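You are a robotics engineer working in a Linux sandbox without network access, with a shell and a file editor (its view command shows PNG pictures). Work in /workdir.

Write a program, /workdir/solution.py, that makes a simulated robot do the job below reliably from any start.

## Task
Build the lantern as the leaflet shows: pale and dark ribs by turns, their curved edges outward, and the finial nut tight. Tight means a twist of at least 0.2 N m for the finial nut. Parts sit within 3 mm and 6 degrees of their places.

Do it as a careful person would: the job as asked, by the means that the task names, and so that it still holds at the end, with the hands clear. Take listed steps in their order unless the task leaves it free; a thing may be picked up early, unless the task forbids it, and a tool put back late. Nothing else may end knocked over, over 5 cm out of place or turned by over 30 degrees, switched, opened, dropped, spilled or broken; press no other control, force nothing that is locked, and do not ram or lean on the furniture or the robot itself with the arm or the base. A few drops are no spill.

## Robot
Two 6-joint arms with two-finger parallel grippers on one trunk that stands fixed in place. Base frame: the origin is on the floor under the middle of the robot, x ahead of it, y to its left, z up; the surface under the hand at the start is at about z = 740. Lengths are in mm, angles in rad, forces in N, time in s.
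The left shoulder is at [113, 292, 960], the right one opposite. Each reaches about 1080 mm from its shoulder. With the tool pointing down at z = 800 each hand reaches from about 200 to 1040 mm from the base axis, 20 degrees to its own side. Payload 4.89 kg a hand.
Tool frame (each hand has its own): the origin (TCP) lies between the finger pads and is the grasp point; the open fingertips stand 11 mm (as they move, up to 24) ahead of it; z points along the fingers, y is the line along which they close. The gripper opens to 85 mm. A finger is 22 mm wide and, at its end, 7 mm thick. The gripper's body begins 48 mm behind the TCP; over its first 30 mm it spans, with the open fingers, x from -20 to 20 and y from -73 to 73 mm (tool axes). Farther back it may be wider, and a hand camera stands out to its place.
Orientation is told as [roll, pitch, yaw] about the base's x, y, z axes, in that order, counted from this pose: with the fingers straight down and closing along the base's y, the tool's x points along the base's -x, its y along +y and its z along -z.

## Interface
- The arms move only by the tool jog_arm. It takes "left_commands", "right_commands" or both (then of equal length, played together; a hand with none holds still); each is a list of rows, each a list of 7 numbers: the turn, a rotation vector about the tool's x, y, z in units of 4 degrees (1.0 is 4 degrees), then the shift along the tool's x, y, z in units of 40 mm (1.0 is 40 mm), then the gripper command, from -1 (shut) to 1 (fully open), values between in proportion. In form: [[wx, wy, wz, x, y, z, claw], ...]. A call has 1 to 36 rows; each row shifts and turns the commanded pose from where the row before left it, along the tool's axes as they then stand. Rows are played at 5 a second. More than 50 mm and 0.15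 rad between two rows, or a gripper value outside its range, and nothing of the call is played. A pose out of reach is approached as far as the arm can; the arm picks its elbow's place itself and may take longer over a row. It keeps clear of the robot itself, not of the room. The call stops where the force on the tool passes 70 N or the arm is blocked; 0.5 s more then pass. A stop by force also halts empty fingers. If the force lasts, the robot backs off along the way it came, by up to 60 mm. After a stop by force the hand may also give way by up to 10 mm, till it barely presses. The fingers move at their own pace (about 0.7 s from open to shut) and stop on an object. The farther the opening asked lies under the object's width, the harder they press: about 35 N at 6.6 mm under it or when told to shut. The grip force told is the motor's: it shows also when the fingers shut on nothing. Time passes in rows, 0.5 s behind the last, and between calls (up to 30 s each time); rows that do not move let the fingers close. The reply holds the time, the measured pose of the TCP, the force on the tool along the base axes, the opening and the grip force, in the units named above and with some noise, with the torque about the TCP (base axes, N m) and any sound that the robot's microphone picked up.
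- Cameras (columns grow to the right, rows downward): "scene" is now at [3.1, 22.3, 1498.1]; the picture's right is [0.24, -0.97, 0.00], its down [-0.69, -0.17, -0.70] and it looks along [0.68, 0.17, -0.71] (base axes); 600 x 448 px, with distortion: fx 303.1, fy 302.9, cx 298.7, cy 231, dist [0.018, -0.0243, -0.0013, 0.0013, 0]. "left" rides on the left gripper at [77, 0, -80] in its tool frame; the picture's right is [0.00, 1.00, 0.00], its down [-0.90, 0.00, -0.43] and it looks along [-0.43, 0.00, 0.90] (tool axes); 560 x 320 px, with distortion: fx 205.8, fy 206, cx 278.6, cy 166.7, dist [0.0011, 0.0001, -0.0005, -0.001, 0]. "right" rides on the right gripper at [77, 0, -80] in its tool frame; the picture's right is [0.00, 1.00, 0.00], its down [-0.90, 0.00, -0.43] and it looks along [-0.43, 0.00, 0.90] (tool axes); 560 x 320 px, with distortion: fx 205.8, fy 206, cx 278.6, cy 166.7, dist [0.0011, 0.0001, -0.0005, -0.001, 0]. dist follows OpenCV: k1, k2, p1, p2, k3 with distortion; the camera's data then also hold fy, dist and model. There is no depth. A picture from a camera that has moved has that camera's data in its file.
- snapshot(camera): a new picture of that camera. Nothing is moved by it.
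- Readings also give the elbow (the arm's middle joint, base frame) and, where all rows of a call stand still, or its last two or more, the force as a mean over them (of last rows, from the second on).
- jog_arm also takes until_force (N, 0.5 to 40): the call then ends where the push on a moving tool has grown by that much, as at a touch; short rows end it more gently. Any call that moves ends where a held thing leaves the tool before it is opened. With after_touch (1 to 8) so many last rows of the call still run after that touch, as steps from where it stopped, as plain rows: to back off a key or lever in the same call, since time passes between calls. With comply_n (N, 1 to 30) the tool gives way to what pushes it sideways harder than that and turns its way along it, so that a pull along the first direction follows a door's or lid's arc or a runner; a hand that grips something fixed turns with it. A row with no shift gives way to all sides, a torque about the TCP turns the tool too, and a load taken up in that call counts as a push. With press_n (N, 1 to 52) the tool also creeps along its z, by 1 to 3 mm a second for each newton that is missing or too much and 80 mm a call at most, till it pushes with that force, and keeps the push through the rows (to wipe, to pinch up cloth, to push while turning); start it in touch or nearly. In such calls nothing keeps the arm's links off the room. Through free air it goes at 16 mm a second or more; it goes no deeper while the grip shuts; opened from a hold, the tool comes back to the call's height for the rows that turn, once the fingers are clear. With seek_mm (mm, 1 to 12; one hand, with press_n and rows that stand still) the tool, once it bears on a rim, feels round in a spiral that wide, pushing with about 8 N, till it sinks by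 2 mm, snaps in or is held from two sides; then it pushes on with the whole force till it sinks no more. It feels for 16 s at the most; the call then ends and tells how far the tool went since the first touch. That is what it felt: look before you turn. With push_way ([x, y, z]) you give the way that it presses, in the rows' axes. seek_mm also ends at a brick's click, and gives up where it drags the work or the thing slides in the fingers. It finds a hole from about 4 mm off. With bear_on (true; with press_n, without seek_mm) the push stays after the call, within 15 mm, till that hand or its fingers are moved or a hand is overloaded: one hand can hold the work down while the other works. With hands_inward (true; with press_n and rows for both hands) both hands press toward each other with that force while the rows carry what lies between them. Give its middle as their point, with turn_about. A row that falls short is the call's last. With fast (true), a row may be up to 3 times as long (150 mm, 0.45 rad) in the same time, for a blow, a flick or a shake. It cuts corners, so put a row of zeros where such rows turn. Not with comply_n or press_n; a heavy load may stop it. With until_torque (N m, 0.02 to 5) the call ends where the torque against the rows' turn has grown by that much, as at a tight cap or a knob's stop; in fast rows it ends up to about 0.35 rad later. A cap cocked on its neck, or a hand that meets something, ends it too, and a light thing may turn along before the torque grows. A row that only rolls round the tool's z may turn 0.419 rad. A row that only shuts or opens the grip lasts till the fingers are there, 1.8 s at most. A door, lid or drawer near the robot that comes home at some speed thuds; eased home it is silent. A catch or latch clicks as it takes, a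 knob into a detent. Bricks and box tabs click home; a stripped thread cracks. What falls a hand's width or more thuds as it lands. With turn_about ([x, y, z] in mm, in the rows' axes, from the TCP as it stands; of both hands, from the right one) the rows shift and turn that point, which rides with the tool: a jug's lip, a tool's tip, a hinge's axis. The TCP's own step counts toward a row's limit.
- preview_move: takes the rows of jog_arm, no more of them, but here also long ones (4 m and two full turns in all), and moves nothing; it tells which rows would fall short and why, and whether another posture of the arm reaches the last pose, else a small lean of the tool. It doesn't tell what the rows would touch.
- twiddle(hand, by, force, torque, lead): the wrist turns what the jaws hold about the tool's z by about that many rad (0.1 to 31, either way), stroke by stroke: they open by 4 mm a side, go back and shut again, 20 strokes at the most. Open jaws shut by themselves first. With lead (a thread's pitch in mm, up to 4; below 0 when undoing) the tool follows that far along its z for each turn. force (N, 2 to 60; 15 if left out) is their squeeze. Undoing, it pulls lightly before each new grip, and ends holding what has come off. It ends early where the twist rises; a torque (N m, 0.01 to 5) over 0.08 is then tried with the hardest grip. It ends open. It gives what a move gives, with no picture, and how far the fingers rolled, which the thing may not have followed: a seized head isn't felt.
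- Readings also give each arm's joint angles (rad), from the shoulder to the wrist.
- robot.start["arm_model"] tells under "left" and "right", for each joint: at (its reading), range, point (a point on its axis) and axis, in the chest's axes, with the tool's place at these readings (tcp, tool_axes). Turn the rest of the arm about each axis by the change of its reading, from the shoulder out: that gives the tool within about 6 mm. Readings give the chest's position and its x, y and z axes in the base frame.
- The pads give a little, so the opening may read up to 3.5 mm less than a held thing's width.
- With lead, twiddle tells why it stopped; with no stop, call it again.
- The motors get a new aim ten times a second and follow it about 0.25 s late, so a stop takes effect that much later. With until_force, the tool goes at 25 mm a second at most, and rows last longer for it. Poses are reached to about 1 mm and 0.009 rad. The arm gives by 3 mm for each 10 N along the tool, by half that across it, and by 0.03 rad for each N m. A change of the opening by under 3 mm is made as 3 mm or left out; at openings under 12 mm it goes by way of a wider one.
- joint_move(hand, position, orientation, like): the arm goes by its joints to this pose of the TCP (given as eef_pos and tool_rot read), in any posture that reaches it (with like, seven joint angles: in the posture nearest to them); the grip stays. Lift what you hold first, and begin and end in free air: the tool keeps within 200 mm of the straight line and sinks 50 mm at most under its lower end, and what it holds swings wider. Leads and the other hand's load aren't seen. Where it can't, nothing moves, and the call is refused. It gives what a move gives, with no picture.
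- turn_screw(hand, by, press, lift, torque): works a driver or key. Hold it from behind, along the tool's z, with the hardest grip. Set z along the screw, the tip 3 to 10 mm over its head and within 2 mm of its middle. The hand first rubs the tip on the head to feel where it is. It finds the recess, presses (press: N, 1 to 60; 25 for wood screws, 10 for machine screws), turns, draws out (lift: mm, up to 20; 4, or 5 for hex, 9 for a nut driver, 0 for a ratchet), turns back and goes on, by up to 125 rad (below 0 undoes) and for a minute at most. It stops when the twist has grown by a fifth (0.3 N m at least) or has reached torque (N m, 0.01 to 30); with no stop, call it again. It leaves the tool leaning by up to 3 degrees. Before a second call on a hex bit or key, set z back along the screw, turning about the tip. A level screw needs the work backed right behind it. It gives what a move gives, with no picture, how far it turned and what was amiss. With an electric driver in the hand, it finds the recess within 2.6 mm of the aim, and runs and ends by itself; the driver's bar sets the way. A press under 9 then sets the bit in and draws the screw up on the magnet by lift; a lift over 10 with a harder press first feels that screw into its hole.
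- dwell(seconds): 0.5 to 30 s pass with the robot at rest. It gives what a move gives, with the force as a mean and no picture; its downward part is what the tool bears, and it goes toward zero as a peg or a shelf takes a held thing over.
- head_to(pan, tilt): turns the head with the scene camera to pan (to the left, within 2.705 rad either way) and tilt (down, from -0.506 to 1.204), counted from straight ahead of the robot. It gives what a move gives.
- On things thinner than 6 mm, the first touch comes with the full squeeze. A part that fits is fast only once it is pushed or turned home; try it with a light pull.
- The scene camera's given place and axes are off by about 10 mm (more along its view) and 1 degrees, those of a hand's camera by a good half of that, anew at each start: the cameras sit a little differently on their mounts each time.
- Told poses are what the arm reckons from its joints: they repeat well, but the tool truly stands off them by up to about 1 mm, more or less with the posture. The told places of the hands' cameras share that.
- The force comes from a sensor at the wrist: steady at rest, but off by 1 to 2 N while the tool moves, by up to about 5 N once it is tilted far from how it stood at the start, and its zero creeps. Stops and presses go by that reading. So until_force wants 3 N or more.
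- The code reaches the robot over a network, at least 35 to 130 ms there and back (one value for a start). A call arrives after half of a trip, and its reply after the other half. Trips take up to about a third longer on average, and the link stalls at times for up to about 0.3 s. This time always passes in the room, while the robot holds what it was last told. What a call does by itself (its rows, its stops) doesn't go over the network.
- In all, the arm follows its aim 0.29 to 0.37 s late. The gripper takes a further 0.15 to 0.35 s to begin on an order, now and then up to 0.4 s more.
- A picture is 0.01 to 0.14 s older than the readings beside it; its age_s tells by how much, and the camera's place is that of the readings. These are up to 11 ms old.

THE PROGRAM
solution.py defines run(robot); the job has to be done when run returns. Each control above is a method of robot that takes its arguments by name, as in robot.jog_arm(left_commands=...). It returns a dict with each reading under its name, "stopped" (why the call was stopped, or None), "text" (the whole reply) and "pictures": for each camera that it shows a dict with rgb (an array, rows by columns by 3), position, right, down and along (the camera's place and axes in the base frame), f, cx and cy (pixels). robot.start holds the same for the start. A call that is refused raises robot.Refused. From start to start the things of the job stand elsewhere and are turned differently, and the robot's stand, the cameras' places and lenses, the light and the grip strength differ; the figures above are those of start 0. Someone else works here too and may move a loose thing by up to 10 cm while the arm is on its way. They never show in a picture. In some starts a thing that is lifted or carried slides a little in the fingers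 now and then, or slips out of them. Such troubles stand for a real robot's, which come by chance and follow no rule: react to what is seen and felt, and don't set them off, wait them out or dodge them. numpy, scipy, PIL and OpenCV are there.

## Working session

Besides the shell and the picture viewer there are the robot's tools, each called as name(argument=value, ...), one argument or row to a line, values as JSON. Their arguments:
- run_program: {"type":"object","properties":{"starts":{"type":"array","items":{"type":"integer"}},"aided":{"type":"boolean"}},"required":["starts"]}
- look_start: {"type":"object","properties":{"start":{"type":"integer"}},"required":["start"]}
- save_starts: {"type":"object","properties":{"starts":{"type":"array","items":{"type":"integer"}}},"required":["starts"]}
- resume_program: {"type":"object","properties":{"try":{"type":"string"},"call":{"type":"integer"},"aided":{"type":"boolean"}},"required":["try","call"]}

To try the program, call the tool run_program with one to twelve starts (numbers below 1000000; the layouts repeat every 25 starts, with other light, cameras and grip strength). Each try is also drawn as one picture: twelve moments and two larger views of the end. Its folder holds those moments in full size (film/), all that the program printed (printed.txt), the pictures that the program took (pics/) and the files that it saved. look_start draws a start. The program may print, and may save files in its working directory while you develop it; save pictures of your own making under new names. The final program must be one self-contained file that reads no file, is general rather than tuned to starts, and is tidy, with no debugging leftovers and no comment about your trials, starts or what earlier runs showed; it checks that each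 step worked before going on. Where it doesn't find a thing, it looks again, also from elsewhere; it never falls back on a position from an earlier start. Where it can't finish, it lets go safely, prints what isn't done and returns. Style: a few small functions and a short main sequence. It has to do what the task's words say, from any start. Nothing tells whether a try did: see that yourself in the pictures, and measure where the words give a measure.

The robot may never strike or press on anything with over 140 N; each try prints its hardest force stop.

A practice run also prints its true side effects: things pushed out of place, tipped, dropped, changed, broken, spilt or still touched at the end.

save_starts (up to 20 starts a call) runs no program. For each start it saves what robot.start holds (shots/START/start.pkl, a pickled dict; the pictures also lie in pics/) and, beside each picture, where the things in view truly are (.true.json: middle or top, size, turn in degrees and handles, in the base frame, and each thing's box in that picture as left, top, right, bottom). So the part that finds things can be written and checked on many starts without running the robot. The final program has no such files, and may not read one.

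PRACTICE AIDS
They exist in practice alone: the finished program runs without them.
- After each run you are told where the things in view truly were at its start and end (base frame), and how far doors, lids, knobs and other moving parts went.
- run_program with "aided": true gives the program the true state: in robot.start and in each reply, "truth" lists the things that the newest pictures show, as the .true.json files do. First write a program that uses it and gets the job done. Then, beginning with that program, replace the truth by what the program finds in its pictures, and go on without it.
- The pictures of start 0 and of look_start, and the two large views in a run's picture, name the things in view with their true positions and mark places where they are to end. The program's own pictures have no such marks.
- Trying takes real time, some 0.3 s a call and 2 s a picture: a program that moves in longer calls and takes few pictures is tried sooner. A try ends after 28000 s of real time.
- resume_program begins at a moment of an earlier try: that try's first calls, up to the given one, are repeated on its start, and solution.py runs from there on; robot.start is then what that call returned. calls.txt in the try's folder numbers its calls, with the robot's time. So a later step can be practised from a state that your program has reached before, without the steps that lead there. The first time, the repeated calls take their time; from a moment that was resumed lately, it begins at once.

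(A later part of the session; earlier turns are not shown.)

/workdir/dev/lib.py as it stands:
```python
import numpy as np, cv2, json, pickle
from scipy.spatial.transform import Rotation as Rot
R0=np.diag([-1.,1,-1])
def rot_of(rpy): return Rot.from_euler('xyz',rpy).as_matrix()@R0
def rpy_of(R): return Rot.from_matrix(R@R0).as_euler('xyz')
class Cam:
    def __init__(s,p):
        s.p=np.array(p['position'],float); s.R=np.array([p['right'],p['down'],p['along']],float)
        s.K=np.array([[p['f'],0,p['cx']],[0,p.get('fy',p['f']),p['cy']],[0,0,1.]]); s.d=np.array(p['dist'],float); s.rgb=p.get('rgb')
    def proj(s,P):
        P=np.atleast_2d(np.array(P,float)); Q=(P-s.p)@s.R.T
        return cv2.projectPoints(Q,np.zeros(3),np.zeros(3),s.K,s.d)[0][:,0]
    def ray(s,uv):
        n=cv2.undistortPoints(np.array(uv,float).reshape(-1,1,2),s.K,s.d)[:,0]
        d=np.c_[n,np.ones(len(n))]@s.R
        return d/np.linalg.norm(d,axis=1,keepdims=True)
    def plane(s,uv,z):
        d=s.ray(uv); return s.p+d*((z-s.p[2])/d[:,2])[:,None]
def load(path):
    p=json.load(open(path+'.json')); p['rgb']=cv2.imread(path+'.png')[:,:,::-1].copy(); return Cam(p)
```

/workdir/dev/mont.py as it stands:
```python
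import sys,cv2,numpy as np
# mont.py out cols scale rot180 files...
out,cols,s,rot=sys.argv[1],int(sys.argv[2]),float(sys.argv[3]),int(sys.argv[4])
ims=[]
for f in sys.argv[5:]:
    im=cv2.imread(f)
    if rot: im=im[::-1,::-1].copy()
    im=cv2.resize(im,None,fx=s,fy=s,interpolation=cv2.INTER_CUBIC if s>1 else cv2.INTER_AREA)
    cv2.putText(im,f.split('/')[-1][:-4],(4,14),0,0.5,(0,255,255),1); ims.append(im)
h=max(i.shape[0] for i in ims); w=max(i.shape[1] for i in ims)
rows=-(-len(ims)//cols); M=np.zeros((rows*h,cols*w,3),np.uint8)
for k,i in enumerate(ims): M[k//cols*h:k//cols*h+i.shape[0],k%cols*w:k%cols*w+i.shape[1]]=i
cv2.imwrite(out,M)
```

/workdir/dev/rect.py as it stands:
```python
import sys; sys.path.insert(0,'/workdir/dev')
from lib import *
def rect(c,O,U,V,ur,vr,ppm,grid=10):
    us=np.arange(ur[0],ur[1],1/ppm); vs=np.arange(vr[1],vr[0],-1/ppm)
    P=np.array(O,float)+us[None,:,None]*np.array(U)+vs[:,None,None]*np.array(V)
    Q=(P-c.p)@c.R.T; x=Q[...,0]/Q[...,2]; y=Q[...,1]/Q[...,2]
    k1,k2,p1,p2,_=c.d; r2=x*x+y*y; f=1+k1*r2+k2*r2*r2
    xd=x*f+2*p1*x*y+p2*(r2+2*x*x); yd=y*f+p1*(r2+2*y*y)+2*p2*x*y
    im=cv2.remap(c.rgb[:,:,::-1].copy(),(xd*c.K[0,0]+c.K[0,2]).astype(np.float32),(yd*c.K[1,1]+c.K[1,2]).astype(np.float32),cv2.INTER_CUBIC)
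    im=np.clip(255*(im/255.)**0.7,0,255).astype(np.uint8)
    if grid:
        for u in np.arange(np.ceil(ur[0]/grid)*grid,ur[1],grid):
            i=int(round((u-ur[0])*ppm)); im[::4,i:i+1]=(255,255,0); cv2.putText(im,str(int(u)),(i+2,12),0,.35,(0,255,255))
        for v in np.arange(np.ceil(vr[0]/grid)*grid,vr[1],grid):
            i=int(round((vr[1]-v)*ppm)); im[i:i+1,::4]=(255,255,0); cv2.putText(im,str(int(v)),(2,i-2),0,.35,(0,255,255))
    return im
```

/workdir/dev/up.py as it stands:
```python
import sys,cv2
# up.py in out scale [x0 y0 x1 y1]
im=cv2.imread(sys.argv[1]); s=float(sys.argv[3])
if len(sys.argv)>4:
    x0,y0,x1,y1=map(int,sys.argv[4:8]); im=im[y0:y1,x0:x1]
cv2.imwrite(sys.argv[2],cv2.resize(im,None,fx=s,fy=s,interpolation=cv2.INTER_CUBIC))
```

```bash
cd /workdir; python3 -c "
import pickle,numpy as np
np.set_printoptions(suppress=True,linewidth=200)
L=pickle.load(open('runs/007_start1/log.pkl','rb'))
prev=None
for k,ax,d,p,r,j in L:
    cur=np.r_[p,r*200]
    if prev is None or np.abs(cur-prev).max()>.28 : print(k,ax,round(d,3),np.round(p,1),np.round(r*1000).astype(int)); prev=cur
"
```

```text
p 0 0.0 [-0.1 -0.3  0.2] [-1 -1  3]
p 0 0.5 [ 1.   0.  -0.1] [-1 -1  3]
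p 0 1.5 [1.9 0.4 0. ] [-1 -1  3]
p 0 2.25 [2.8 0.3 0.2] [-1 -1  3]
p 0 3.0 [ 3.9 -0.5  0.1] [-1 -1  3]
p 0 2.75 [ 2.9 -0.8  0.1] [-1 -1  3]
p 0 2.0 [ 2.9  0.4 -0.1] [-1 -1  3]
p 0 1.75 [1.8 0.3 0. ] [-1 -1  3]
p 0 0.75 [ 0.9 -0.1 -0.1] [-1 -1  3]
p 0 0.0 [ 0.  -0.4  0.2] [-1 -1  3]
p 1 0.5 [-0.3  0.7  0. ] [-1 -1  3]
p 1 1.25 [ 0.3  1.6 -0.2] [-1 -1  3]
p 1 2.25 [0.  2.5 0. ] [-1 -1  3]
p 1 1.75 [0.1 1.4 0.1] [-1 -1  3]
p 1 0.75 [0.3 0.5 0. ] [-1 -1  3]
p 2 0.5 [ 0.6 -0.3  0.1] [-1 -1  3]
p 2 1.5 [ 0.6 -0.4  1. ] [-1 -1  3]
p 2 2.75 [ 0.6 -0.6  2.2] [-1 -1  3]
p 2 2.0 [ 0.5 -0.4  1. ] [-1 -1  3]
p 2 0.75 [ 0.5 -0.4 -0.1] [-1 -1  3]
r 0 0.004 [ 0.5 -0.3  0. ] [7 0 3]
r 0 0.014 [0.3 0.3 0.1] [15  2  3]
r 0 0.022 [0.4 0.2 0.2] [23  4  3]
r 0 0.024 [0.3 0.2 0. ] [25  5  3]
r 0 0.018 [0.2 0.4 0. ] [16  4  3]
r 0 0.016 [0.2 0.3 0.1] [15  2  3]
r 0 0.008 [0.2 0.4 0. ] [6 1 3]
r 0 -0.0 [ 0.2 -0.6  0.2] [-1 -1  3]
r 1 0.006 [ 0.4 -0.6  0.4] [-4  6  3]
r 1 0.008 [ 0.3 -0.6  0.2] [-2  8  3]
r 1 0.014 [ 0.3 -0.6  0.3] [ 4 18  3]
r 1 0.024 [ 0.2 -0.6  0. ] [ 1 26  4]
r 1 0.02 [ 0.2 -0.4  0. ] [ 2 18  3]
r 1 0.01 [ 0.  -0.4 -0.1] [ 4 10  3]
r 1 0.002 [-0.2 -0.5 -0.2] [-1 -1  3]
r 2 0.01 [-0.2 -0.4 -0.1] [-1 -1 12]
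r 2 0.02 [-0.2 -0.4 -0.1] [-1 -1 20]
r 2 0.014 [-0.2 -0.5 -0.1] [-1 -1 12]
r 2 0.006 [-0.2 -0.5 -0.1] [-1 -1  3]
p 0 0.0 [ 0.  -0.4 -0.8] [-2  1 -3]
p 0 0.75 [ 1.   0.  -0.6] [-2  1 -3]
p 0 1.75 [ 2.2 -0.6 -0.5] [-2  1 -3]
p 0 3.0 [ 3.1 -0.3 -0.5] [-2  1 -3]
p 0 2.5 [ 2.  -0.6 -0.3] [-2  1 -3]
p 0 1.25 [ 0.9  0.  -0.7] [-2  1 -3]
p 0 0.25 [-0.1 -0.1 -0.6] [-2  1 -3]
p 1 1.0 [-0.2  1.  -0.7] [-2  1 -3]
p 1 2.25 [ 0.5  2.  -0.7] [-2  1 -3]
p 1 2.75 [0.5 2.1 0.5] [-2  1 -3]
p 1 1.75 [ 0.8  1.2 -0.4] [-2  1 -3]
p 1 1.0 [-0.3  0.9 -0.7] [-2  1 -3]
p 1 0.5 [ 0.  -0.1 -0.5] [-2  1 -3]
p 2 0.75 [ 0.  -0.2  0.3] [-2  1 -3]
p 2 1.75 [0.  0.1 1.4] [-2  1 -3]
p 2 3.0 [ 0.  -0.1  2.4] [-2  1 -3]
p 2 2.25 [-0.1  0.1  1.2] [-2  1 -3]
p 2 1.25 [-0.3  0.   0.5] [-2  1 -3]
p 2 0.0 [-0.2 -0.1 -0.7] [-2  1 -3]
r 0 0.006 [-0.1 -0.2 -0.7] [ 7  3 -4]
r 0 0.014 [-0.2 -0.4 -0.7] [17 -3 -2]
r 0 0.022 [-0.2 -0.3 -0.7] [26 -2 -4]
r 0 0.018 [-0.2 -0.3 -0.8] [16 -3 -3]
r 0 0.01 [-0.2 -0.1 -0.7] [ 9  3 -3]
r 0 0.002 [-0.2  0.1 -0.8] [ 2  0 -2]
r 1 0.006 [-0.1  0.1 -0.6] [-1  8 -3]
r 1 0.016 [-0.1  0.1 -0.7] [-4 17 -3]
r 1 0.024 [-0.1  0.2 -0.6] [ 4 27 -2]
r 1 0.02 [ 0.   0.1 -0.5] [-4 17 -1]
r 1 0.018 [-0.1  0.1 -0.6] [-4 17 -3]
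r 1 0.01 [-0.2  0.1 -0.6] [-1  9 -2]
r 1 0.002 [-0.4  0.1 -0.8] [ 2  0 -2]
r 2 0.004 [-0.3  0.  -0.7] [1 0 5]
r 2 0.012 [-0.3 -0.1 -0.7] [ 2  0 15]
r 2 0.02 [-0.2 -0.1 -0.6] [ 1  0 23]
r 2 0.016 [-0.3  0.1 -0.7] [ 2  0 15]
r 2 0.008 [-0.3  0.1 -0.8] [2 0 6]
r 2 -0.0 [-0.3  0.1 -0.8] [ 1  1 -3]
```

```bash
cd /workdir; mkdir -p src
cat > src/a_geom.py <<'E'
"""Builds the lantern of the leaflet with the left hand.

Lengths are in mm and angles in rad. A pose is a 4x4 matrix. A part's own frame has its origin
in the middle of its underside and z along its axis; a rib's x points to its curved edge.
"""
import cv2
import numpy as np
from scipy import ndimage
from scipy.optimize import least_squares
from scipy.spatial.transform import Rotation

X, Y, Z = np.eye(3)
DEG = np.pi / 180

# The kit: radius and height of the round parts, and the height of their seats over the foot's top.
SIZE = {"puck": (25.5, 17), "ring": (21, 12), "shade": (29.5, 98),
        "crown": (66, 20), "roof": (29, 22), "nut": (13.5, 24)}
SEAT = {"puck": 0, "ring": 17, "shade": 0, "crown": 102, "roof": 122, "nut": 144}
FOOT_HEIGHT, BOARD_HEIGHT = 20, 10
ROD_RADIUS, ROD_TOP = 3.5, 160
BOSS_RADIUS, DISC_HEIGHT = 13, 6
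SLOT_CIRCLE = 51
RIB_HEIGHT, RIB_TAB, RIB_SHOULDER = 124, 13, 115

# The left arm: its upright axis at shoulder height, its links and its wrist.
SHOULDER = np.array([60.0, 420.0, 960.0])
UPPER_ARM, FOREARM, WRIST, WRIST_OFFSET, TOOL_LENGTH = 425, 392, 100, 134, 242
TWIST_LIMIT = 2.9


class Trouble(Exception):
    """A step didn't work."""


# ---------------------------------------------------------------- poses

def norm(v):
    return np.linalg.norm(v, axis=-1)


def unit(v):
    return np.asarray(v, float) / norm(v)[..., None]


def pose(shift=(0, 0, 0), turn=(0, 0, 0)):
    T = np.eye(4)
    T[:3, :3], T[:3, 3] = Rotation.from_rotvec(np.array(turn, float)).as_matrix(), shift
    return T


def frame(origin, z, x):
    """The pose with this z axis whose x axis comes nearest to x."""
    y = unit(np.cross(z, x))
    T = pose(origin)
    T[:3, :3] = np.c_[np.cross(y, unit(z)), y, unit(z)]
    return T


def inv(T):
    return np.linalg.inv(T)


def apply(T, points):
    return np.asarray(points, float) @ T[:3, :3].T + T[:3, 3]


def turn_of(T):
    return Rotation.from_matrix(T[:3, :3]).as_rotvec()


def heading(angle):
    return np.array([np.cos(angle), np.sin(angle), 0.0])


def hand_pose(point, yaw, lean=0.0, roll=0.0):
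    """The tool at a point, fingers down, then swung toward yaw by lean; its camera lies behind."""
    return pose(point, Z * yaw) @ pose(turn=X * roll) @ pose(turn=Y * (np.pi - lean))


# ---------------------------------------------------------------- the arm's shape and reach

def wrist_axes(point, z):
    """The wrist's middle, the normal of the arm's plane and the axis of the fifth joint."""
    middle = point - TOOL_LENGTH * z
    x, y, _ = middle - SHOULDER
    side = heading(np.arctan2(y, x) + np.arcsin(min(1, WRIST_OFFSET / np.hypot(x, y))) + np.pi / 2)
    return middle, side, unit(np.cross(z, side))


def twist_of(T):
    """The angle of the last joint at this pose."""
    fifth = wrist_axes(T[:3, 3], T[:3, 2])[2]
    return np.arctan2(fifth @ T[:3, 1], -fifth @ T[:3, 0])


def with_twist(point, z, twist):
    return frame(point, z, -wrist_axes(point, z)[2]) @ pose(turn=-Z * twist)


def spare_reach(T):
    """How much farther the arm could stretch at this pose."""
    middle, side, fifth = wrist_axes(T[:3, 3], T[:3, 2])
    return UPPER_ARM + FOREARM - norm(middle - WRIST * fifth + WRIST_OFFSET * side - SHOULDER)


def reachable(T):
    return spare_reach(T) > 5 and abs(twist_of(T)) < TWIST_LIMIT


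def beads(start, end, radius, count):
    """Balls (x, y, z, radius) along a line."""
    return np.c_[np.linspace(start, end, count), np.full(count, radius)]


def block(xs, ys, zs, radius=0.0):
    grid = np.stack(np.meshgrid(xs, ys, zs), -1).reshape(-1, 3)
    return np.c_[grid, np.full(len(grid), radius)]


def arm_balls(T):
    middle, side, fifth = wrist_axes(T[:3, 3], T[:3, 2])
    knee = middle - WRIST * fifth
    end = knee + WRIST_OFFSET * side
    span = min(norm(end - SHOULDER), UPPER_ARM + FOREARM)
    along = unit(end - SHOULDER)
    part = (span ** 2 + UPPER_ARM ** 2 - FOREARM ** 2) / (2 * span)
    elbow = SHOULDER + part * along + np.sqrt(max(0, UPPER_ARM ** 2 - part ** 2)) * np.cross(along, side)
    return np.vstack([beads(middle, knee - 22 * fifth, 43, 7), beads(knee, end + 22 * side, 43, 8),
                      beads(end, elbow, 43, 14)])


def fingertip(gap):
    """How far the fingertips stand ahead of the TCP at this opening."""
    return np.sqrt(57.15 ** 2 - (gap / 2 - 5.4) ** 2) - 32.7


def finger_balls(gap):
    tip, y = fingertip(gap), gap / 2
    one = np.vstack([block([-10, -3, 3, 10], [y + 1, y + 6], tip - np.arange(1, 38, 6), 1),
                     block([-4, 4], [y + 9], tip - np.arange(11, 38, 6), 4),
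                     block([-8, 0, 8], [y + 6, y + 15, y + 24], [tip - 47], 8),
                     beads([0, y + 24, tip - 50], [0, 62, -72 - gap / 4], 8, 7)])
    return np.vstack([one, one * [1, -1, 1, 1]])


BODY_BALLS = np.vstack([block([-10, 0, 10], [-24, -12, 0, 12, 24], [-58], 10),
                        block([-8, 8], [-32, -16, 0, 16, 32], [-74, -90], 12),
                        beads([0, 0, -125], [0, 0, -260], 40, 10),
                        block([-50, -40], [-11, 0, 11], [-91, -104, -118], 8),
                        beads([38, 0, -122], [72, 0, -110], 9, 4), beads([84, -5, -100], [84, 5, -100], 20, 2)])


def part_balls(kind):
    """A carried part as balls in its own frame."""
    if kind == "rib":
        return block([-9, 4, 17], [0], np.linspace(4, RIB_HEIGHT - 4, 14), 4)
    radius, height = SIZE[kind]
    rim = (radius - 3) * np.array([heading(a) for a in np.linspace(0, 2 * np.pi, int(radius), endpoint=False)])
    top = DISC_HEIGHT if kind == "crown" else height
    return np.vstack([np.c_[rim + Z * z, np.full(len(rim), 3)] for z in np.linspace(3, top - 3, 2 + top // 15)])


def moved(T, balls):
    return np.c_[apply(T, balls[:, :3]), balls[:, 3]]


# ---------------------------------------------------------------- things to keep clear of

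def box(T, low, high):
    return inv(T @ pose(np.add(low, high) / 2)), np.subtract(high, low) / 2


def drum(T, radius, low, high):
    return inv(T @ pose(Z * (low + high) / 2)), np.array([radius, (high - low) / 2])


def solids_of(kind, T):
    if kind == "rib":
        return [box(T, (-14, -3, 0), (21, 3, RIB_HEIGHT))]
    if kind == "crown":
        return [drum(T, SIZE[kind][0], 0, DISC_HEIGHT), drum(T, BOSS_RADIUS, 0, SIZE[kind][1])]
    return [drum(T, SIZE[kind][0], 0, SIZE[kind][1])]


def clearance(balls, solids):
    """The least distance between these balls and these boxes and drums."""
    least = np.inf
    for to_solid, half in solids:
        p = np.abs(apply(to_solid, balls[:, :3]))
        out = (p if len(half) == 3 else np.c_[np.hypot(p[:, 0], p[:, 1]), p[:, 2]]) - half
        least = min(least, (norm(np.maximum(out, 0)) + np.minimum(out.max(1), 0) - balls[:, 3]).min())
    return least


def between(A, B, step=40, angle=0.12):
    """Tool poses from A (left out) to B, such that the last joint keeps within its range."""
    a, b = twist_of(A), twist_of(B)
    swing = norm(A[:3, 2] - B[:3, 2])
    count = int(max(norm(B[:3, 3] - A[:3, 3]) / step, (norm(turn_of(inv(A) @ B)) + swing / 4) / angle,
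                    abs(b - a) / angle)) + 1
    return [with_twist(A[:3, 3] * (1 - s) + B[:3, 3] * s, unit(A[:3, 2] * (1 - s) + B[:3, 2] * s), a + (b - a) * s)
            for s in np.arange(1, count + 1) / count]
E
cat > dev/truth.py <<'E'
import json,pickle,numpy as np
def truth(s):
    T={}
    for c in ['scene','left','right']:
        for t in json.load(open(f'/workdir/shots/{s}/pics/000_{c}.true.json'))['things']:
            T[(t['name'],tuple(t['centre']))]=t
    return list(T.values())
def foot_of(s):
    f=[t for t in truth(s) if t['name']=='label feeder'][0]['centre']
    return np.array([728.+f[0]-559,290.+f[1]+142,770.])
E
python3 -c "
import sys; sys.path[:0]=['src','dev']
from a_geom import *
from truth import *
d=pickle.load(open('shots/1/start.pkl','rb'))
T=hand_pose(d['left_eef_pos'],0); print(T.round(2),twist_of(T),d['left_joint angles'],d['left_elbow'],arm_balls(T)[-1], np.abs(with_twist(T[:3,3],T[:3,2],twist_of(T))-T).max())
print(hand_pose([0,0,0],0,.5).round(2))
u=np.array([-.7071,-.7071]);n=np.array([.7071,-.7071])
for s in range(25):
    F=foot_of(s); o=[]
    for t in sorted(truth(s),key=lambda t:t['name']):
        if 'rib' in t['name'] or 'label' in t['name'] or 'foot' in t['name']: continue
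        q=np.array(t['centre'][:2])-F[:2]; o.append('%s(%4d,%4d|%4d)'%(t['name'].split()[-1],q@u,q@n,norm(np.array(t['centre'][:2])-SHOULDER[:2])))
    print(s,F[:2],*o)
"

```

```text
[[-1.0000e+00  0.0000e+00  0.0000e+00  4.3070e+02]
 [ 0.0000e+00  1.0000e+00  0.0000e+00  5.1530e+02]
 [-0.0000e+00  0.0000e+00 -1.0000e+00  1.0969e+03]
 [ 0.0000e+00  0.0000e+00  0.0000e+00  1.0000e+00]] 0.6093039828155682 [-0.611, -0.318, 0.0, 1.951, 1.632, 1.569, -0.609] [-44.0, 338.0, 1363.8] [ -48.80365943  344.06773735 1363.75865958   43.        ] 0.938620079909686
[[-0.88  0.    0.48  0.  ]
 [ 0.    1.    0.    0.  ]
 [-0.48  0.   -0.88  0.  ]
 [ 0.    0.    0.    1.  ]]
0 [728. 290.] puck(-188, -83| 744) nut( 123, -34| 588) ring( 108, -98| 538) roof( -15, 190| 852) crown( 124,  97| 709) shade(-111, 216| 922)
1 [728. 290.] puck(-188, -15| 790) nut( 228,-118| 471) ring( 116, -20| 604) roof( -65, 162| 852) crown( 128, 173| 779) shade(-176, 147| 903)
2 [728. 290.] puck(-135,   3| 766) nut(  97, -94| 548) ring( 337, -72| 493) roof( -84, 182| 879) crown(  43, 178| 815) shade(-209, 246|1002)
3 [728. 290.] puck(-172,  62| 835) nut( 146,-119| 502) ring( 174,  21| 621) roof( -56, 213| 892) crown( 131, 165| 771) shade(-155, 137| 882)
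4 [728. 290.] puck(-189,   1| 803) nut( 193, -94| 506) ring(  48,-115| 558) roof( -37, 195| 867) crown( 144, 205| 805) shade(-185, 101| 873)
5 [764. 325.] puck(-124,  -1| 791) nut( 132, -26| 614) ring( 144,-121| 527) roof(-243, 185|1009) crown( 125,  96| 728) shade(  -7, 118| 811)
6 [728. 290.] puck(-142,-120| 685) nut( 219,-100| 491) ring( 355,  20| 585) roof(-178,  91| 861) crown( 145, 159| 761) shade(-216, 246|1006)
7 [764. 255.] puck(-129,  19| 813) nut( 139, -12| 649) ring( 208,-113| 529) roof(-219, 192|1005) crown(  18, 188| 880) shade(-124, 110| 883)
8 [728. 361.] puck(-159,  59| 823) nut( 134, -38| 560) ring(-106,-113| 670) roof(-113, 159| 865) crown( 100, 179| 768) shade(-296, 219|1033)
9 [728. 290.] puck(-190,  25| 821) nut( 205,-101| 494) ring( 137,  41| 652) roof( -56, 117| 809) crown( 106, 178| 791) shade(-277, 170| 986)
10 [728. 290.] puck(-103,-121| 655) nut( 142,-102| 519) ring( 137,  11| 624) roof(-194, 217| 970) crown( 114, 169| 780) shade(-131,  89| 830)
11 [728. 361.] puck(-173, -63| 753) nut( 234,-118| 442) ring( 334,  -7| 515) roof(  19, 228| 848) crown( 124,  97| 684) shade(-118, 152| 863)
12 [728. 290.] puck(-326,  38| 928) nut( 127, -55| 567) ring(-113,  38| 778) roof(-154, 125| 872) crown( 124,  97| 709) shade( 123, 220| 826)
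13 [764. 325.] puck(  21,-120| 603) nut( 147,-101| 543) ring( 351, -67| 504) roof( -53, 206| 910) crown( 274, 202| 782) shade(-229, 161| 982)
14 [693. 396.] puck(-203,-111| 725) nut( 150, -43| 505) ring(-139,  33| 756) roof( -14, 214| 811) crown( 125,  96| 639) shade(-131, 199| 869)
15 [728. 290.] puck(-186, -49| 765) nut( 174, -77| 528) ring( 157,  30| 635) roof( -57, 130| 821) crown( 141, 168| 770) shade(-142, 231| 951)
16 [728. 290.] puck( -64,-119| 629) nut( 204, -14| 576) ring( 121,  35| 653) roof( -65, 142| 835) crown(  99, 170| 786) shade(-163, 215| 950)
17 [728. 290.] puck(-178, -86| 735) nut( 137, -54| 564) ring( -90,-107| 656) roof( -78, 197| 889) crown( 124,  97| 709) shade(-147, 101| 849)
18 [728. 290.] puck(-113,   4| 753) nut( 132, -55| 566) ring( 353,  59| 624) roof( -14, 203| 863) crown( 139, 187| 789) shade(-313, 197|1031)
19 [728. 290.] puck(-154,  61| 823) nut( 182, -91| 512) ring( 111, -30| 597) roof(-209, 158| 932) crown( 147, 165| 766) shade( -31, 199| 867)
20 [728. 290.] puck(-236, -96| 774) nut( 190, -14| 581) ring( 165,-113| 499) roof(-162, 186| 926) crown( 226, 195| 775) shade(-166, 107| 866)
21 [728. 290.] puck(-331, -99| 850) nut(  98, -63| 574) ring( 295,-107| 464) roof( -16, 112| 784) crown( 124,  97| 709) shade(-173, 234| 972)
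22 [728. 361.] puck(-158,  66| 827) nut( 207, -41| 522) ring( 111, -20| 588) roof(-246, 192| 978) crown( 152, 100| 674) shade(  -9, 156| 802)
23 [728. 361.] puck(-123,  16| 767) nut( 135, -26| 570) ring( 247, -93| 458) roof(-260, 172| 974) crown( 110, 188| 771) shade( -59, 155| 829)
24 [728. 290.] puck(-144,  29| 792) nut( 191, -24| 571) ring( 135, -95| 529) crown( 121, 178| 786) shade(-187, 123| 892)
```

```bash
cd /workdir; sed -i 's/return np.arctan2(fifth @ T\[:3, 1\], -fifth @ T\[:3, 0\])/return np.arctan2(-fifth @ T[:3, 1], -fifth @ T[:3, 0])/' src/a_geom.py
cat > dev/t1.py <<'E'
np.set_printoptions(suppress=True,precision=1)
class Hand:
    def __init__(s,robot,side):
        s.robot,s.side=robot,side; s.read(robot.start); s.aim=s.T.copy(); s.claw=s.gap/42.5-1
    def read(s,r):
        s.reply=r; h=s.side
        s.T=pose(r[h+'_eef_pos'],Rotation.from_euler('xyz',r[h+'_tool_rot']).as_rotvec())@pose(turn=Y*np.pi)
        s.gap=r[h+'_finger_gap']; s.force=np.array(r[h+'_contact_force'])
        for l in r['text'].split('\n'):
            if not l.startswith(('t:','left_','right_','chest','head','left joints allow','right joints allow','taken')): print('   NOTE',l[:400])
    def show(s,tag):
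        r=s.reply;h=s.side
        print(tag,s.T[:3,3],'err',s.T[:3,3]-s.aim[:3,3],'F',r[h+'_contact_force'],'M',r[h+'_moment'],'gap',s.gap,r[h+'_finger_force'],'t',r['t'],r['stopped'])
    def play(s,poses,**k):
        for i in range(0,len(poses),36):
            rows=[]
            for T in poses[i:i+36]:
                D=inv(s.aim)@T; rows.append([*map(float,turn_of(D)/(4*DEG)),*map(float,D[:3,3]/40),s.claw]); s.aim=T
            s.read(s.robot.jog_arm(**{s.side+'_commands':rows},**k))
            if s.reply['stopped'] or 'press_n' in k: s.aim=s.T.copy(); return False
        return True
    def go(s,*Ts,step=40,**k):
        P=[];A=s.aim
        for T in Ts: P+=between(A,T,step); A=T
        ok=s.play(P,**k)
        if ok and norm(s.T[:3,3]-A[:3,3])>2 and not k:
            s.show('short'); s.aim=s.T.copy(); s.play(between(s.aim,A))
        return ok
    def grip(s,g):
        s.claw=float(g/42.5-1); s.play([s.aim]); s.show('grip')
    def snap(s,tag=''):
        r=s.robot.snapshot(camera=s.side); s.truth=r.get('truth')
        LOG.append(dict(tag=tag,T=s.T,gap=s.gap,pic=r['pictures'][s.side],truth=s.truth)); print('snap',len(LOG)-1,tag)
    def settle(s,T,point):
        for i in range(5):
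            e=apply(T,point)-apply(s.T,point)
            if norm(e[:2])<.45: break
            s.play([pose(e*.8)@s.aim])
        print('settle',i,apply(T,point)-apply(s.T,point))
    def high(s,T,z=1040):
        H=T.copy(); H[2,3]=max(z,T[2,3])
        while spare_reach(H)<10: H[:2,3]-=5*unit(H[:2,3]-SHOULDER[:2])
        return H
    def via(s,T,z=1040): s.go(s.high(s.aim,z),s.high(T,z),T)
LOG=[]
def grasp(kind,yaw,lean,height):
    w={'crown':26}.get(kind) or 2*SIZE[kind][0]
    x=9*np.clip(lean/.45,-1,1)
    return hand_pose(Z*(height+(11-abs(x))*abs(np.sin(lean))),yaw,lean)@pose([-x,0,-fingertip(w)]),w
def thing(H,name):
    for t in H.truth:
        if name in t['name']: print('   TRUE',t['name'],t['centre'],t['yaw'],t['tilt'],t['foot_top_z'])
def run(robot):
    import pickle
    try: main(robot)
    finally: pickle.dump(LOG,open('log.pkl','wb'))
def main(robot):
    H=Hand(robot,'left'); R=Hand(robot,'right')
    R.play([pose(np.array([-150,-400,50])*k/12)@R.T for k in range(1,13)])
    F=pose([728.3,290.2,770])
    tr={t['name'].split()[-1]:t for t in robot.start['truth']}
    ribs=[t for t in robot.start['truth'] if 'rib' in t['name']]
    def place_of(t):
        if 'rib' in t['name']: return pose([*t['centre'][:2],751],Z*t['yaw']*DEG)
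        return pose([*t['centre'][:2],t['foot_top_z'][0]])
    W={k:solids_of(k,place_of(tr[k])) for k in SIZE}
    for i,t in enumerate(ribs): W[i]=solids_of('rib',place_of(t))
    B=F@pose(turn=Z*-135*DEG)
    W['fix']=[drum(F,66,-20,0),drum(F,3.5,0,160),box(B,(-272,-60,-20),(-244,130,-4)),box(B,(244,-60,-20),(272,130,-4))]
    def do(k,lean,height):
        P=place_of(tr[k]); del W[k]; S=sum(W.values(),[])
        def score(y):
            G,w=grasp(k,y,lean,height); T=P@G
            if not reachable(T) or not reachable(pose(Z*40)@T): return -99
            return min(clearance(np.vstack([moved(pose(Z*d)@T,np.vstack([BODY_BALLS,finger_balls(min(85,w+18))])),arm_balls(pose(Z*d)@T)]),S) for d in (0,30,60))
        ys=np.arange(-180,180,10)*DEG; sc=[min(score(y),20)-abs(y+.5) for y in ys]; y=ys[np.argmax(sc)]
        G,w=grasp(k,y,lean,height); print('==',k,y/DEG,max(sc))
        T=P@G; H.claw=min(85,w+18)/42.5-1
        H.via(pose(Z*50)@T); H.snap(k+' pre'); H.go(T,step=10,until_force=8); H.show('down'); H.snap(k+' at')
        H.grip(0); H.snap(k+' closed'); G=inv(P)@H.T
        H.go(pose(Z*40)@H.aim); H.show('lift'); H.snap(k+' lifted')
        yaw=-45*DEG-y
        if k=='crown': yaw=(np.round((tr[k]['yaw']*DEG+yaw)/(np.pi/4))*np.pi/4)-tr[k]['yaw']*DEG
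        at=lambda z: F@pose(Z*z,Z*yaw)@G
        H.via(at(164),1060 if k=='shade' else 1020); H.settle(at(164),inv(G)[:3,3]); H.snap(k+' hover')
        if k=='nut': return at
        ok=H.go(pose(-Z*14)@H.aim,step=3,until_force=4); H.show('enter')
        if not ok:
            H.play([H.aim]*3,press_n=8,seek_mm=5,push_way=list(map(float,-H.T[2,:3]))); H.show('seek')
        H.snap(k+' entered')
        d=H.T[2,3]-at(SEAT[k])[2,3]
        if k in('shade','crown'):
            H.go(pose(-Z*(d-{'shade':33,'crown':12}[k]))@H.aim,step=10,until_force=8); H.snap(k+' near'); d=H.T[2,3]-at(SEAT[k])[2,3]
        H.go(pose(-Z*(d+4))@H.aim,step=10,until_force=8); H.show('seat %.1f'%(H.T[2,3]-at(SEAT[k])[2,3])); H.snap(k+' seat')
        H.grip(min(85,w+14)); H.go(H.aim@pose([0,0,-50]),pose(Z*50)@H.aim@pose([0,0,-70])); H.snap(k+' done'); thing(H,k)
    def rib(i,a):
        t=ribs[i]; P=place_of(t)@pose([RIBX,0,0]); print('== rib',t['name'],t['centre'],a)
        flip=abs(a)>170
        for lean in (0,10,15,20,25):
            G=hand_pose([0,0,97],0 if flip else np.pi,lean*DEG*(1 if flip else -1))@pose([0,0,-24.3])
            if reachable(pose(Z*25)@P@G): break
        T=P@G; H.claw=24/42.5-1; print('lean',lean,twist_of(T))
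        H.via(H.high(T,T[2,3]+45),1020); H.snap('rib pre'); H.go(pose(Z*32)@T,T,step=10,until_force=8); H.show('down')
        H.grip(0); H.snap('rib closed'); G=inv(P)@H.T
        H.go(pose(Z*22)@H.aim,step=8); H.show('lift'); H.snap('rib lifted')
        at=lambda z,r=51: F@pose(turn=Z*a*DEG)@pose([r,0,z])@G
        H.go(H.high(H.aim,1060),H.high(at(3),1060),at(40,56),at(3)); H.settle(at(3),inv(G)[:3,3]); H.snap('rib hover')
        ok=H.go(pose(-Z*20)@H.aim,step=3,until_force=5); H.show('in %.1f'%(H.T[2,3]-at(-13)[2,3]))
        if H.T[2,3]-at(-13)[2,3]>5:
            H.play([H.aim]*3,press_n=8,seek_mm=4,push_way=list(map(float,-H.T[2,:3]))); H.show('seek %.1f'%(H.T[2,3]-at(-13)[2,3]))
        H.snap('rib seat'); H.grip(20); H.go(pose(Z*60)@H.aim); H.snap('rib done')
        for t in H.truth:
            if 'rib' in t['name'] and norm(np.array(t['centre'][:2])-F[:2,3])<100: print('   TRUE',t['name'],t['centre'],t['yaw'],t['tilt'],t['foot_top_z'])
        del W[i]
    do('puck',40*DEG,2); do('ring',40*DEG,2); do('shade',33*DEG,70)
    order=sorted(range(8),key=lambda i:('dark' in ribs[i]['name'],ribs[i]['centre'][0]))
    for i,a in zip(order,[0-1e-9,90,180,-90,45,135,-135,-45]):
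        rib2=a
        rib(i,a) if abs(a)>1 else rib_flip(rib,i)
    do('crown',0,8); do('roof',0,1.5)
    at=do('nut',0,2)
    H.go(pose(-Z*14)@H.aim,step=3,until_force=4); H.show('nut touch')
    for i in range(3):
        H.read(robot.twiddle(hand='left',by=31,force=15,torque=0.3,lead=1.0)); H.show('twiddle'); H.snap('nut'); thing(H,'nut')
        if H.reply['stopped']: break
    H.aim=H.T.copy(); H.grip(50); H.go(pose(Z*80)@H.aim); H.snap('end')
RIBX=0
E
python3 - <<'E'
s=open('/workdir/dev/t1.py').read()
s=s.replace("flip=abs(a)>170","flip=abs(a)<10").replace("""        rib2=a
        rib(i,a) if abs(a)>1 else rib_flip(rib,i)""","        rib(i,a)").replace("[0-1e-9,90,180,-90,45,135,-135,-45]","[90,180,0,-90,45,135,-135,-45]")
open('/workdir/dev/t1.py','w').write(s)
E
cat src/a_geom.py dev/t1.py > solution.py
```

```text
(no output)
```

run_program(
  starts=[15],
  aided=true,
)

```text
start 15: the program crashed; ended at 0 s after 1 calls; force stops 0; side effects: none; picture: runs/008_start15/film.png
truly, at the start (base frame, mm): battery puck middle [825.0, 457.0, 758.0], turned -80.0 degrees; lamp ring middle [638.0, 157.0, 756.0], turned -57.0 degrees; tube shade middle [992.0, 227.0, 789.0], turned 72.0 degrees; pale rib middle [879.0, 505.0, 813.0], turned 45.0 degrees; dark rib middle [549.0, 104.0, 813.0], turned -135.0 degrees; pale rib middle [584.0, 68.0, 813.0], turned -135.0 degrees; dark rib middle [915.0, 469.0, 813.0], turned 45.0 degrees; pale rib middle [985.0, 398.0, 813.0], turned 45.0 degrees; dark rib middle [514.0, 139.0, 813.0], turned -135.0 degrees; pale rib middle [620.0, 33.0, 813.0], turned -135.0 degrees; dark rib middle [950.0, 434.0, 813.0], turned 45.0 degrees; slotted crown middle [747.0, 71.0, 760.0], turned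 148.0 degrees; lantern roof middle [861.0, 238.0, 761.0], turned 101.0 degrees; finial nut middle [550.0, 221.0, 762.0], turned -144.0 degrees; address label middle [525.0, -108.0, 815.0], turned -135.0 degrees; label feeder middle [559.0, -142.0, 777.0], turned -135.0 degrees
truly, at the end (base frame, mm): battery puck middle [825.0, 457.0, 758.0], turned -80.0 degrees; lamp ring middle [638.0, 157.0, 756.0], turned -57.0 degrees; tube shade middle [992.0, 227.0, 789.0], turned 72.0 degrees; pale rib middle [879.0, 505.0, 813.0], turned 45.0 degrees; dark rib middle [549.0, 104.0, 813.0], turned -135.0 degrees; pale rib middle [584.0, 68.0, 813.0], turned -135.0 degrees; dark rib middle [915.0, 469.0, 813.0], turned 45.0 degrees; pale rib middle [985.0, 398.0, 813.0], turned 45.0 degrees; dark rib middle [514.0, 139.0, 813.0], turned -135.0 degrees; pale rib middle [620.0, 33.0, 813.0], turned -135.0 degrees; dark rib middle [950.0, 434.0, 813.0], turned 45.0 degrees; slotted crown middle [747.0, 71.0, 760.0], turned 148.0 degrees; lantern roof middle [861.0, 238.0, 761.0], turned 101.0 degrees; finial nut middle [550.0, 221.0, 762.0], turned -144.0 degrees; address label middle [525.0, -108.0, 815.0], turned -135.0 degrees; label feeder middle [559.0, -142.0, 777.0], turned -135.0 degrees
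Traceback (most recent call last):
  File "solution.py", line 257, in run
    try: main(robot)
         ~~~~^^^^^^^
  File "solution.py", line 261, in main
    R.play([pose(np.array([-150,-400,50])*k/12)@R.T for k in range(1,13)])
    ~~~~~~^^^^^^^^^^^^^^^^^^^^^^^^^^^^^^^^^^^^^^^^^^^^^^^^^^^^^^^^^^^^^^^^
  File "solution.py", line 221, in play
    s.read(s.robot.jog_arm(**{s.side+'_commands':rows},**k))
           ~~~~~~~~~~~~~~~^^^^^^^^^^^^^^^^^^^^^^^^^^^^^^^^^
Refused: 1.0047058823529413 is not a number from -1 to 1
```

```bash
cd /workdir; sed -i 's/^RIBX=0/RIBX=-3.5/; s/s.claw=s.gap\/42.5-1/s.claw=1.0/' dev/t1.py; cat src/a_geom.py dev/t1.py > solution.py
```

```text
(no output)
```

run_program(
  starts=[15],
  aided=true,
)

```text
start 15: the program ran to its end; ended at 570 s after 270 calls; force stops 0; side effects: none; picture: runs/009_start15/film.png
truly, at the start (base frame, mm): battery puck middle [825.0, 457.0, 758.0], turned -80.0 degrees; lamp ring middle [638.0, 157.0, 756.0], turned -57.0 degrees; tube shade middle [992.0, 227.0, 789.0], turned 72.0 degrees; pale rib middle [879.0, 505.0, 813.0], turned 45.0 degrees; dark rib middle [549.0, 104.0, 813.0], turned -135.0 degrees; pale rib middle [584.0, 68.0, 813.0], turned -135.0 degrees; dark rib middle [915.0, 469.0, 813.0], turned 45.0 degrees; pale rib middle [985.0, 398.0, 813.0], turned 45.0 degrees; dark rib middle [514.0, 139.0, 813.0], turned -135.0 degrees; pale rib middle [620.0, 33.0, 813.0], turned -135.0 degrees; dark rib middle [950.0, 434.0, 813.0], turned 45.0 degrees; slotted crown middle [747.0, 71.0, 760.0], turned 148.0 degrees; lantern roof middle [861.0, 238.0, 761.0], turned 101.0 degrees; finial nut middle [550.0, 221.0, 762.0], turned -144.0 degrees; address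 label middle [525.0, -108.0, 815.0], turned -135.0 degrees; label feeder middle [559.0, -142.0, 777.0], turned -135.0 degrees
truly, at the end (base frame, mm): tube shade middle [729.0, 288.0, 825.0], turned 70.0 degrees; pale rib middle [782.0, 292.0, 823.0], turned 3.0 degrees; dark rib middle [706.0, 333.0, 835.0], turned 112.0 degrees; pale rib middle [728.0, 344.0, 823.0], turned 93.0 degrees; dark rib middle [693.0, 250.0, 823.0], turned -132.0 degrees; pale rib middle [731.0, 236.0, 823.0], turned -87.0 degrees; dark rib middle [765.0, 329.0, 823.0], turned 48.0 degrees; pale rib middle [675.0, 287.0, 823.0], turned -177.0 degrees; dark rib middle [768.0, 254.0, 823.0], turned -42.0 degrees; slotted crown middle [729.0, 290.0, 900.0], turned 98.0 degrees; lantern roof middle [861.0, 238.0, 761.0], turned 101.0 degrees; finial nut middle [729.0, 290.0, 930.0], turned -158.0 degrees; lantern foot middle [729.0, 290.0, 840.0], turned -132.0 degrees; lantern kit board middle [753.0, 265.0, 753.0], turned -135.0 degrees; lantern leaflet middle [996.0, -1.0, 873.0], turned -138.0 degrees; address label middle [525.0, -108.0, 815.0], turned -135.0 degrees
726.6 292.6 996.8] err [-1.7  1.8 -1.5] F [1.5, 0.5, 0.1] M [-0.07, 0.24, 0.03] gap 0.0 15.9 t 374.0 None
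settle 0 [0.  0.4 0.5]
snap 86 roof hover
enter [728.5 291.  983.8] err [ 0.2  0.2 -0.5] F [1.0, 0.9, 1.0] M [-0.12, 0.17, 0.01] gap 0.0 16.8 t 376.7 None
snap 87 roof entered
seat -2.0 [728.3 290.9 954.3] err [0.  0.1 1.5] F [-0.2, 0.5, 5.0] M [-0.04, 0.11, 0.01] gap 0.0 14.0 t 378.7 None
snap 88 roof seat
grip [728.3 291.  954.3] err [0.  0.2 1.5] F [0.6, 1.3, -0.3] M [-0.18, 0.12, 0.04] gap 72.0 0.0 t 380.9 None
snap 89 roof done
   TRUE lantern roof [861.0, 238.0, 761.0] 101.0 0 [750.0, 772.0]
== nut -29.999999999999996 19.9764012244017
snap 90 nut pre
down [550.4 220.6 776.3] err [ 0.4 -0.4  0.4] F [0.3, 0.0, 0.7] M [0.0, 0.08, 0.03] gap 45.2 0.1 t 389.0 None
snap 91 nut at
grip [550.3 220.6 776.3] err [ 0.3 -0.4  0.4] F [0.4, 0.1, 0.7] M [0.0, 0.07, 0.02] gap 26.8 22.9 t 390.5 None
snap 92 nut closed
lift [550.2 220.5 815.5] err [ 0.2 -0.5 -0.4] F [0.8, 0.9, -1.4] M [-0.13, 0.15, 0.0] gap 26.8 23.0 t 391.7 None
snap 93 nut lifted
settle 4 [-0.1  0.7  0.3]
snap 94 nut hover
   NOTE stopped in row 5 (left hand): the force on the tool changed by as much as was asked; the commanded pose now lies on the row's line, as far along as the tool got
nut touch [729.  289.6 951.4] err [0. 0. 0.] F [0.6, 1.0, 2.0] M [-0.11, 0.11, 0.03] gap 26.8 23.1 t 401.2 stopped in row 5 (left hand): the force on the tool changed by as much as was asked; the commanded pose now lies on the row's line, as far along as the tool got
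   NOTE fingers rolled: 17.628
   NOTE strokes: 7
twiddle [728.8 289.8 947.1] err [-0.2  0.2 -4.3] F [0.8, 0.1, 0.9] M [0.01, 0.14, 0.03] gap 41.2 0.1 t 465.2 None
snap 95 nut
   TRUE finial nut [729.0, 290.0, 934.0] -88.0 0 [922.0, 946.0]
   NOTE fingers rolled: 15.708
   NOTE strokes: 6
twiddle [728.6 289.7 944.2] err [-0.4  0.1 -7.2] F [0.2, 1.2, 0.5] M [-0.15, 0.07, 0.01] gap 41.2 0.1 t 528.7 None
snap 96 nut
   TRUE finial nut [729.0, 290.0, 931.0] 91.0 0 [919.0, 943.0]
   NOTE fingers rolled: 4.677
   NOTE strokes: 4
   NOTE stopped: the twist at the wrist rose to the torque asked for
twiddle [729.  289.8 942.9] err [ 0.   0.2 -8.5] F [-0.3, -0.3, -0.2] M [0.05, -0.04, 0.01] gap 40.8 0.0 t 566.9 the twist at the wrist rose to the torque asked for
snap 97 nut
   TRUE finial nut [729.0, 290.0, 930.0] -158.0 0 [918.0, 942.0]
grip [729.1 289.8 943. ] err [0.1 0.  0.1] F [-0.2, -0.3, 0.0] M [0.06, -0.01, 0.01] gap 50.0 0.1 t 568.3 None
snap 98 end
```

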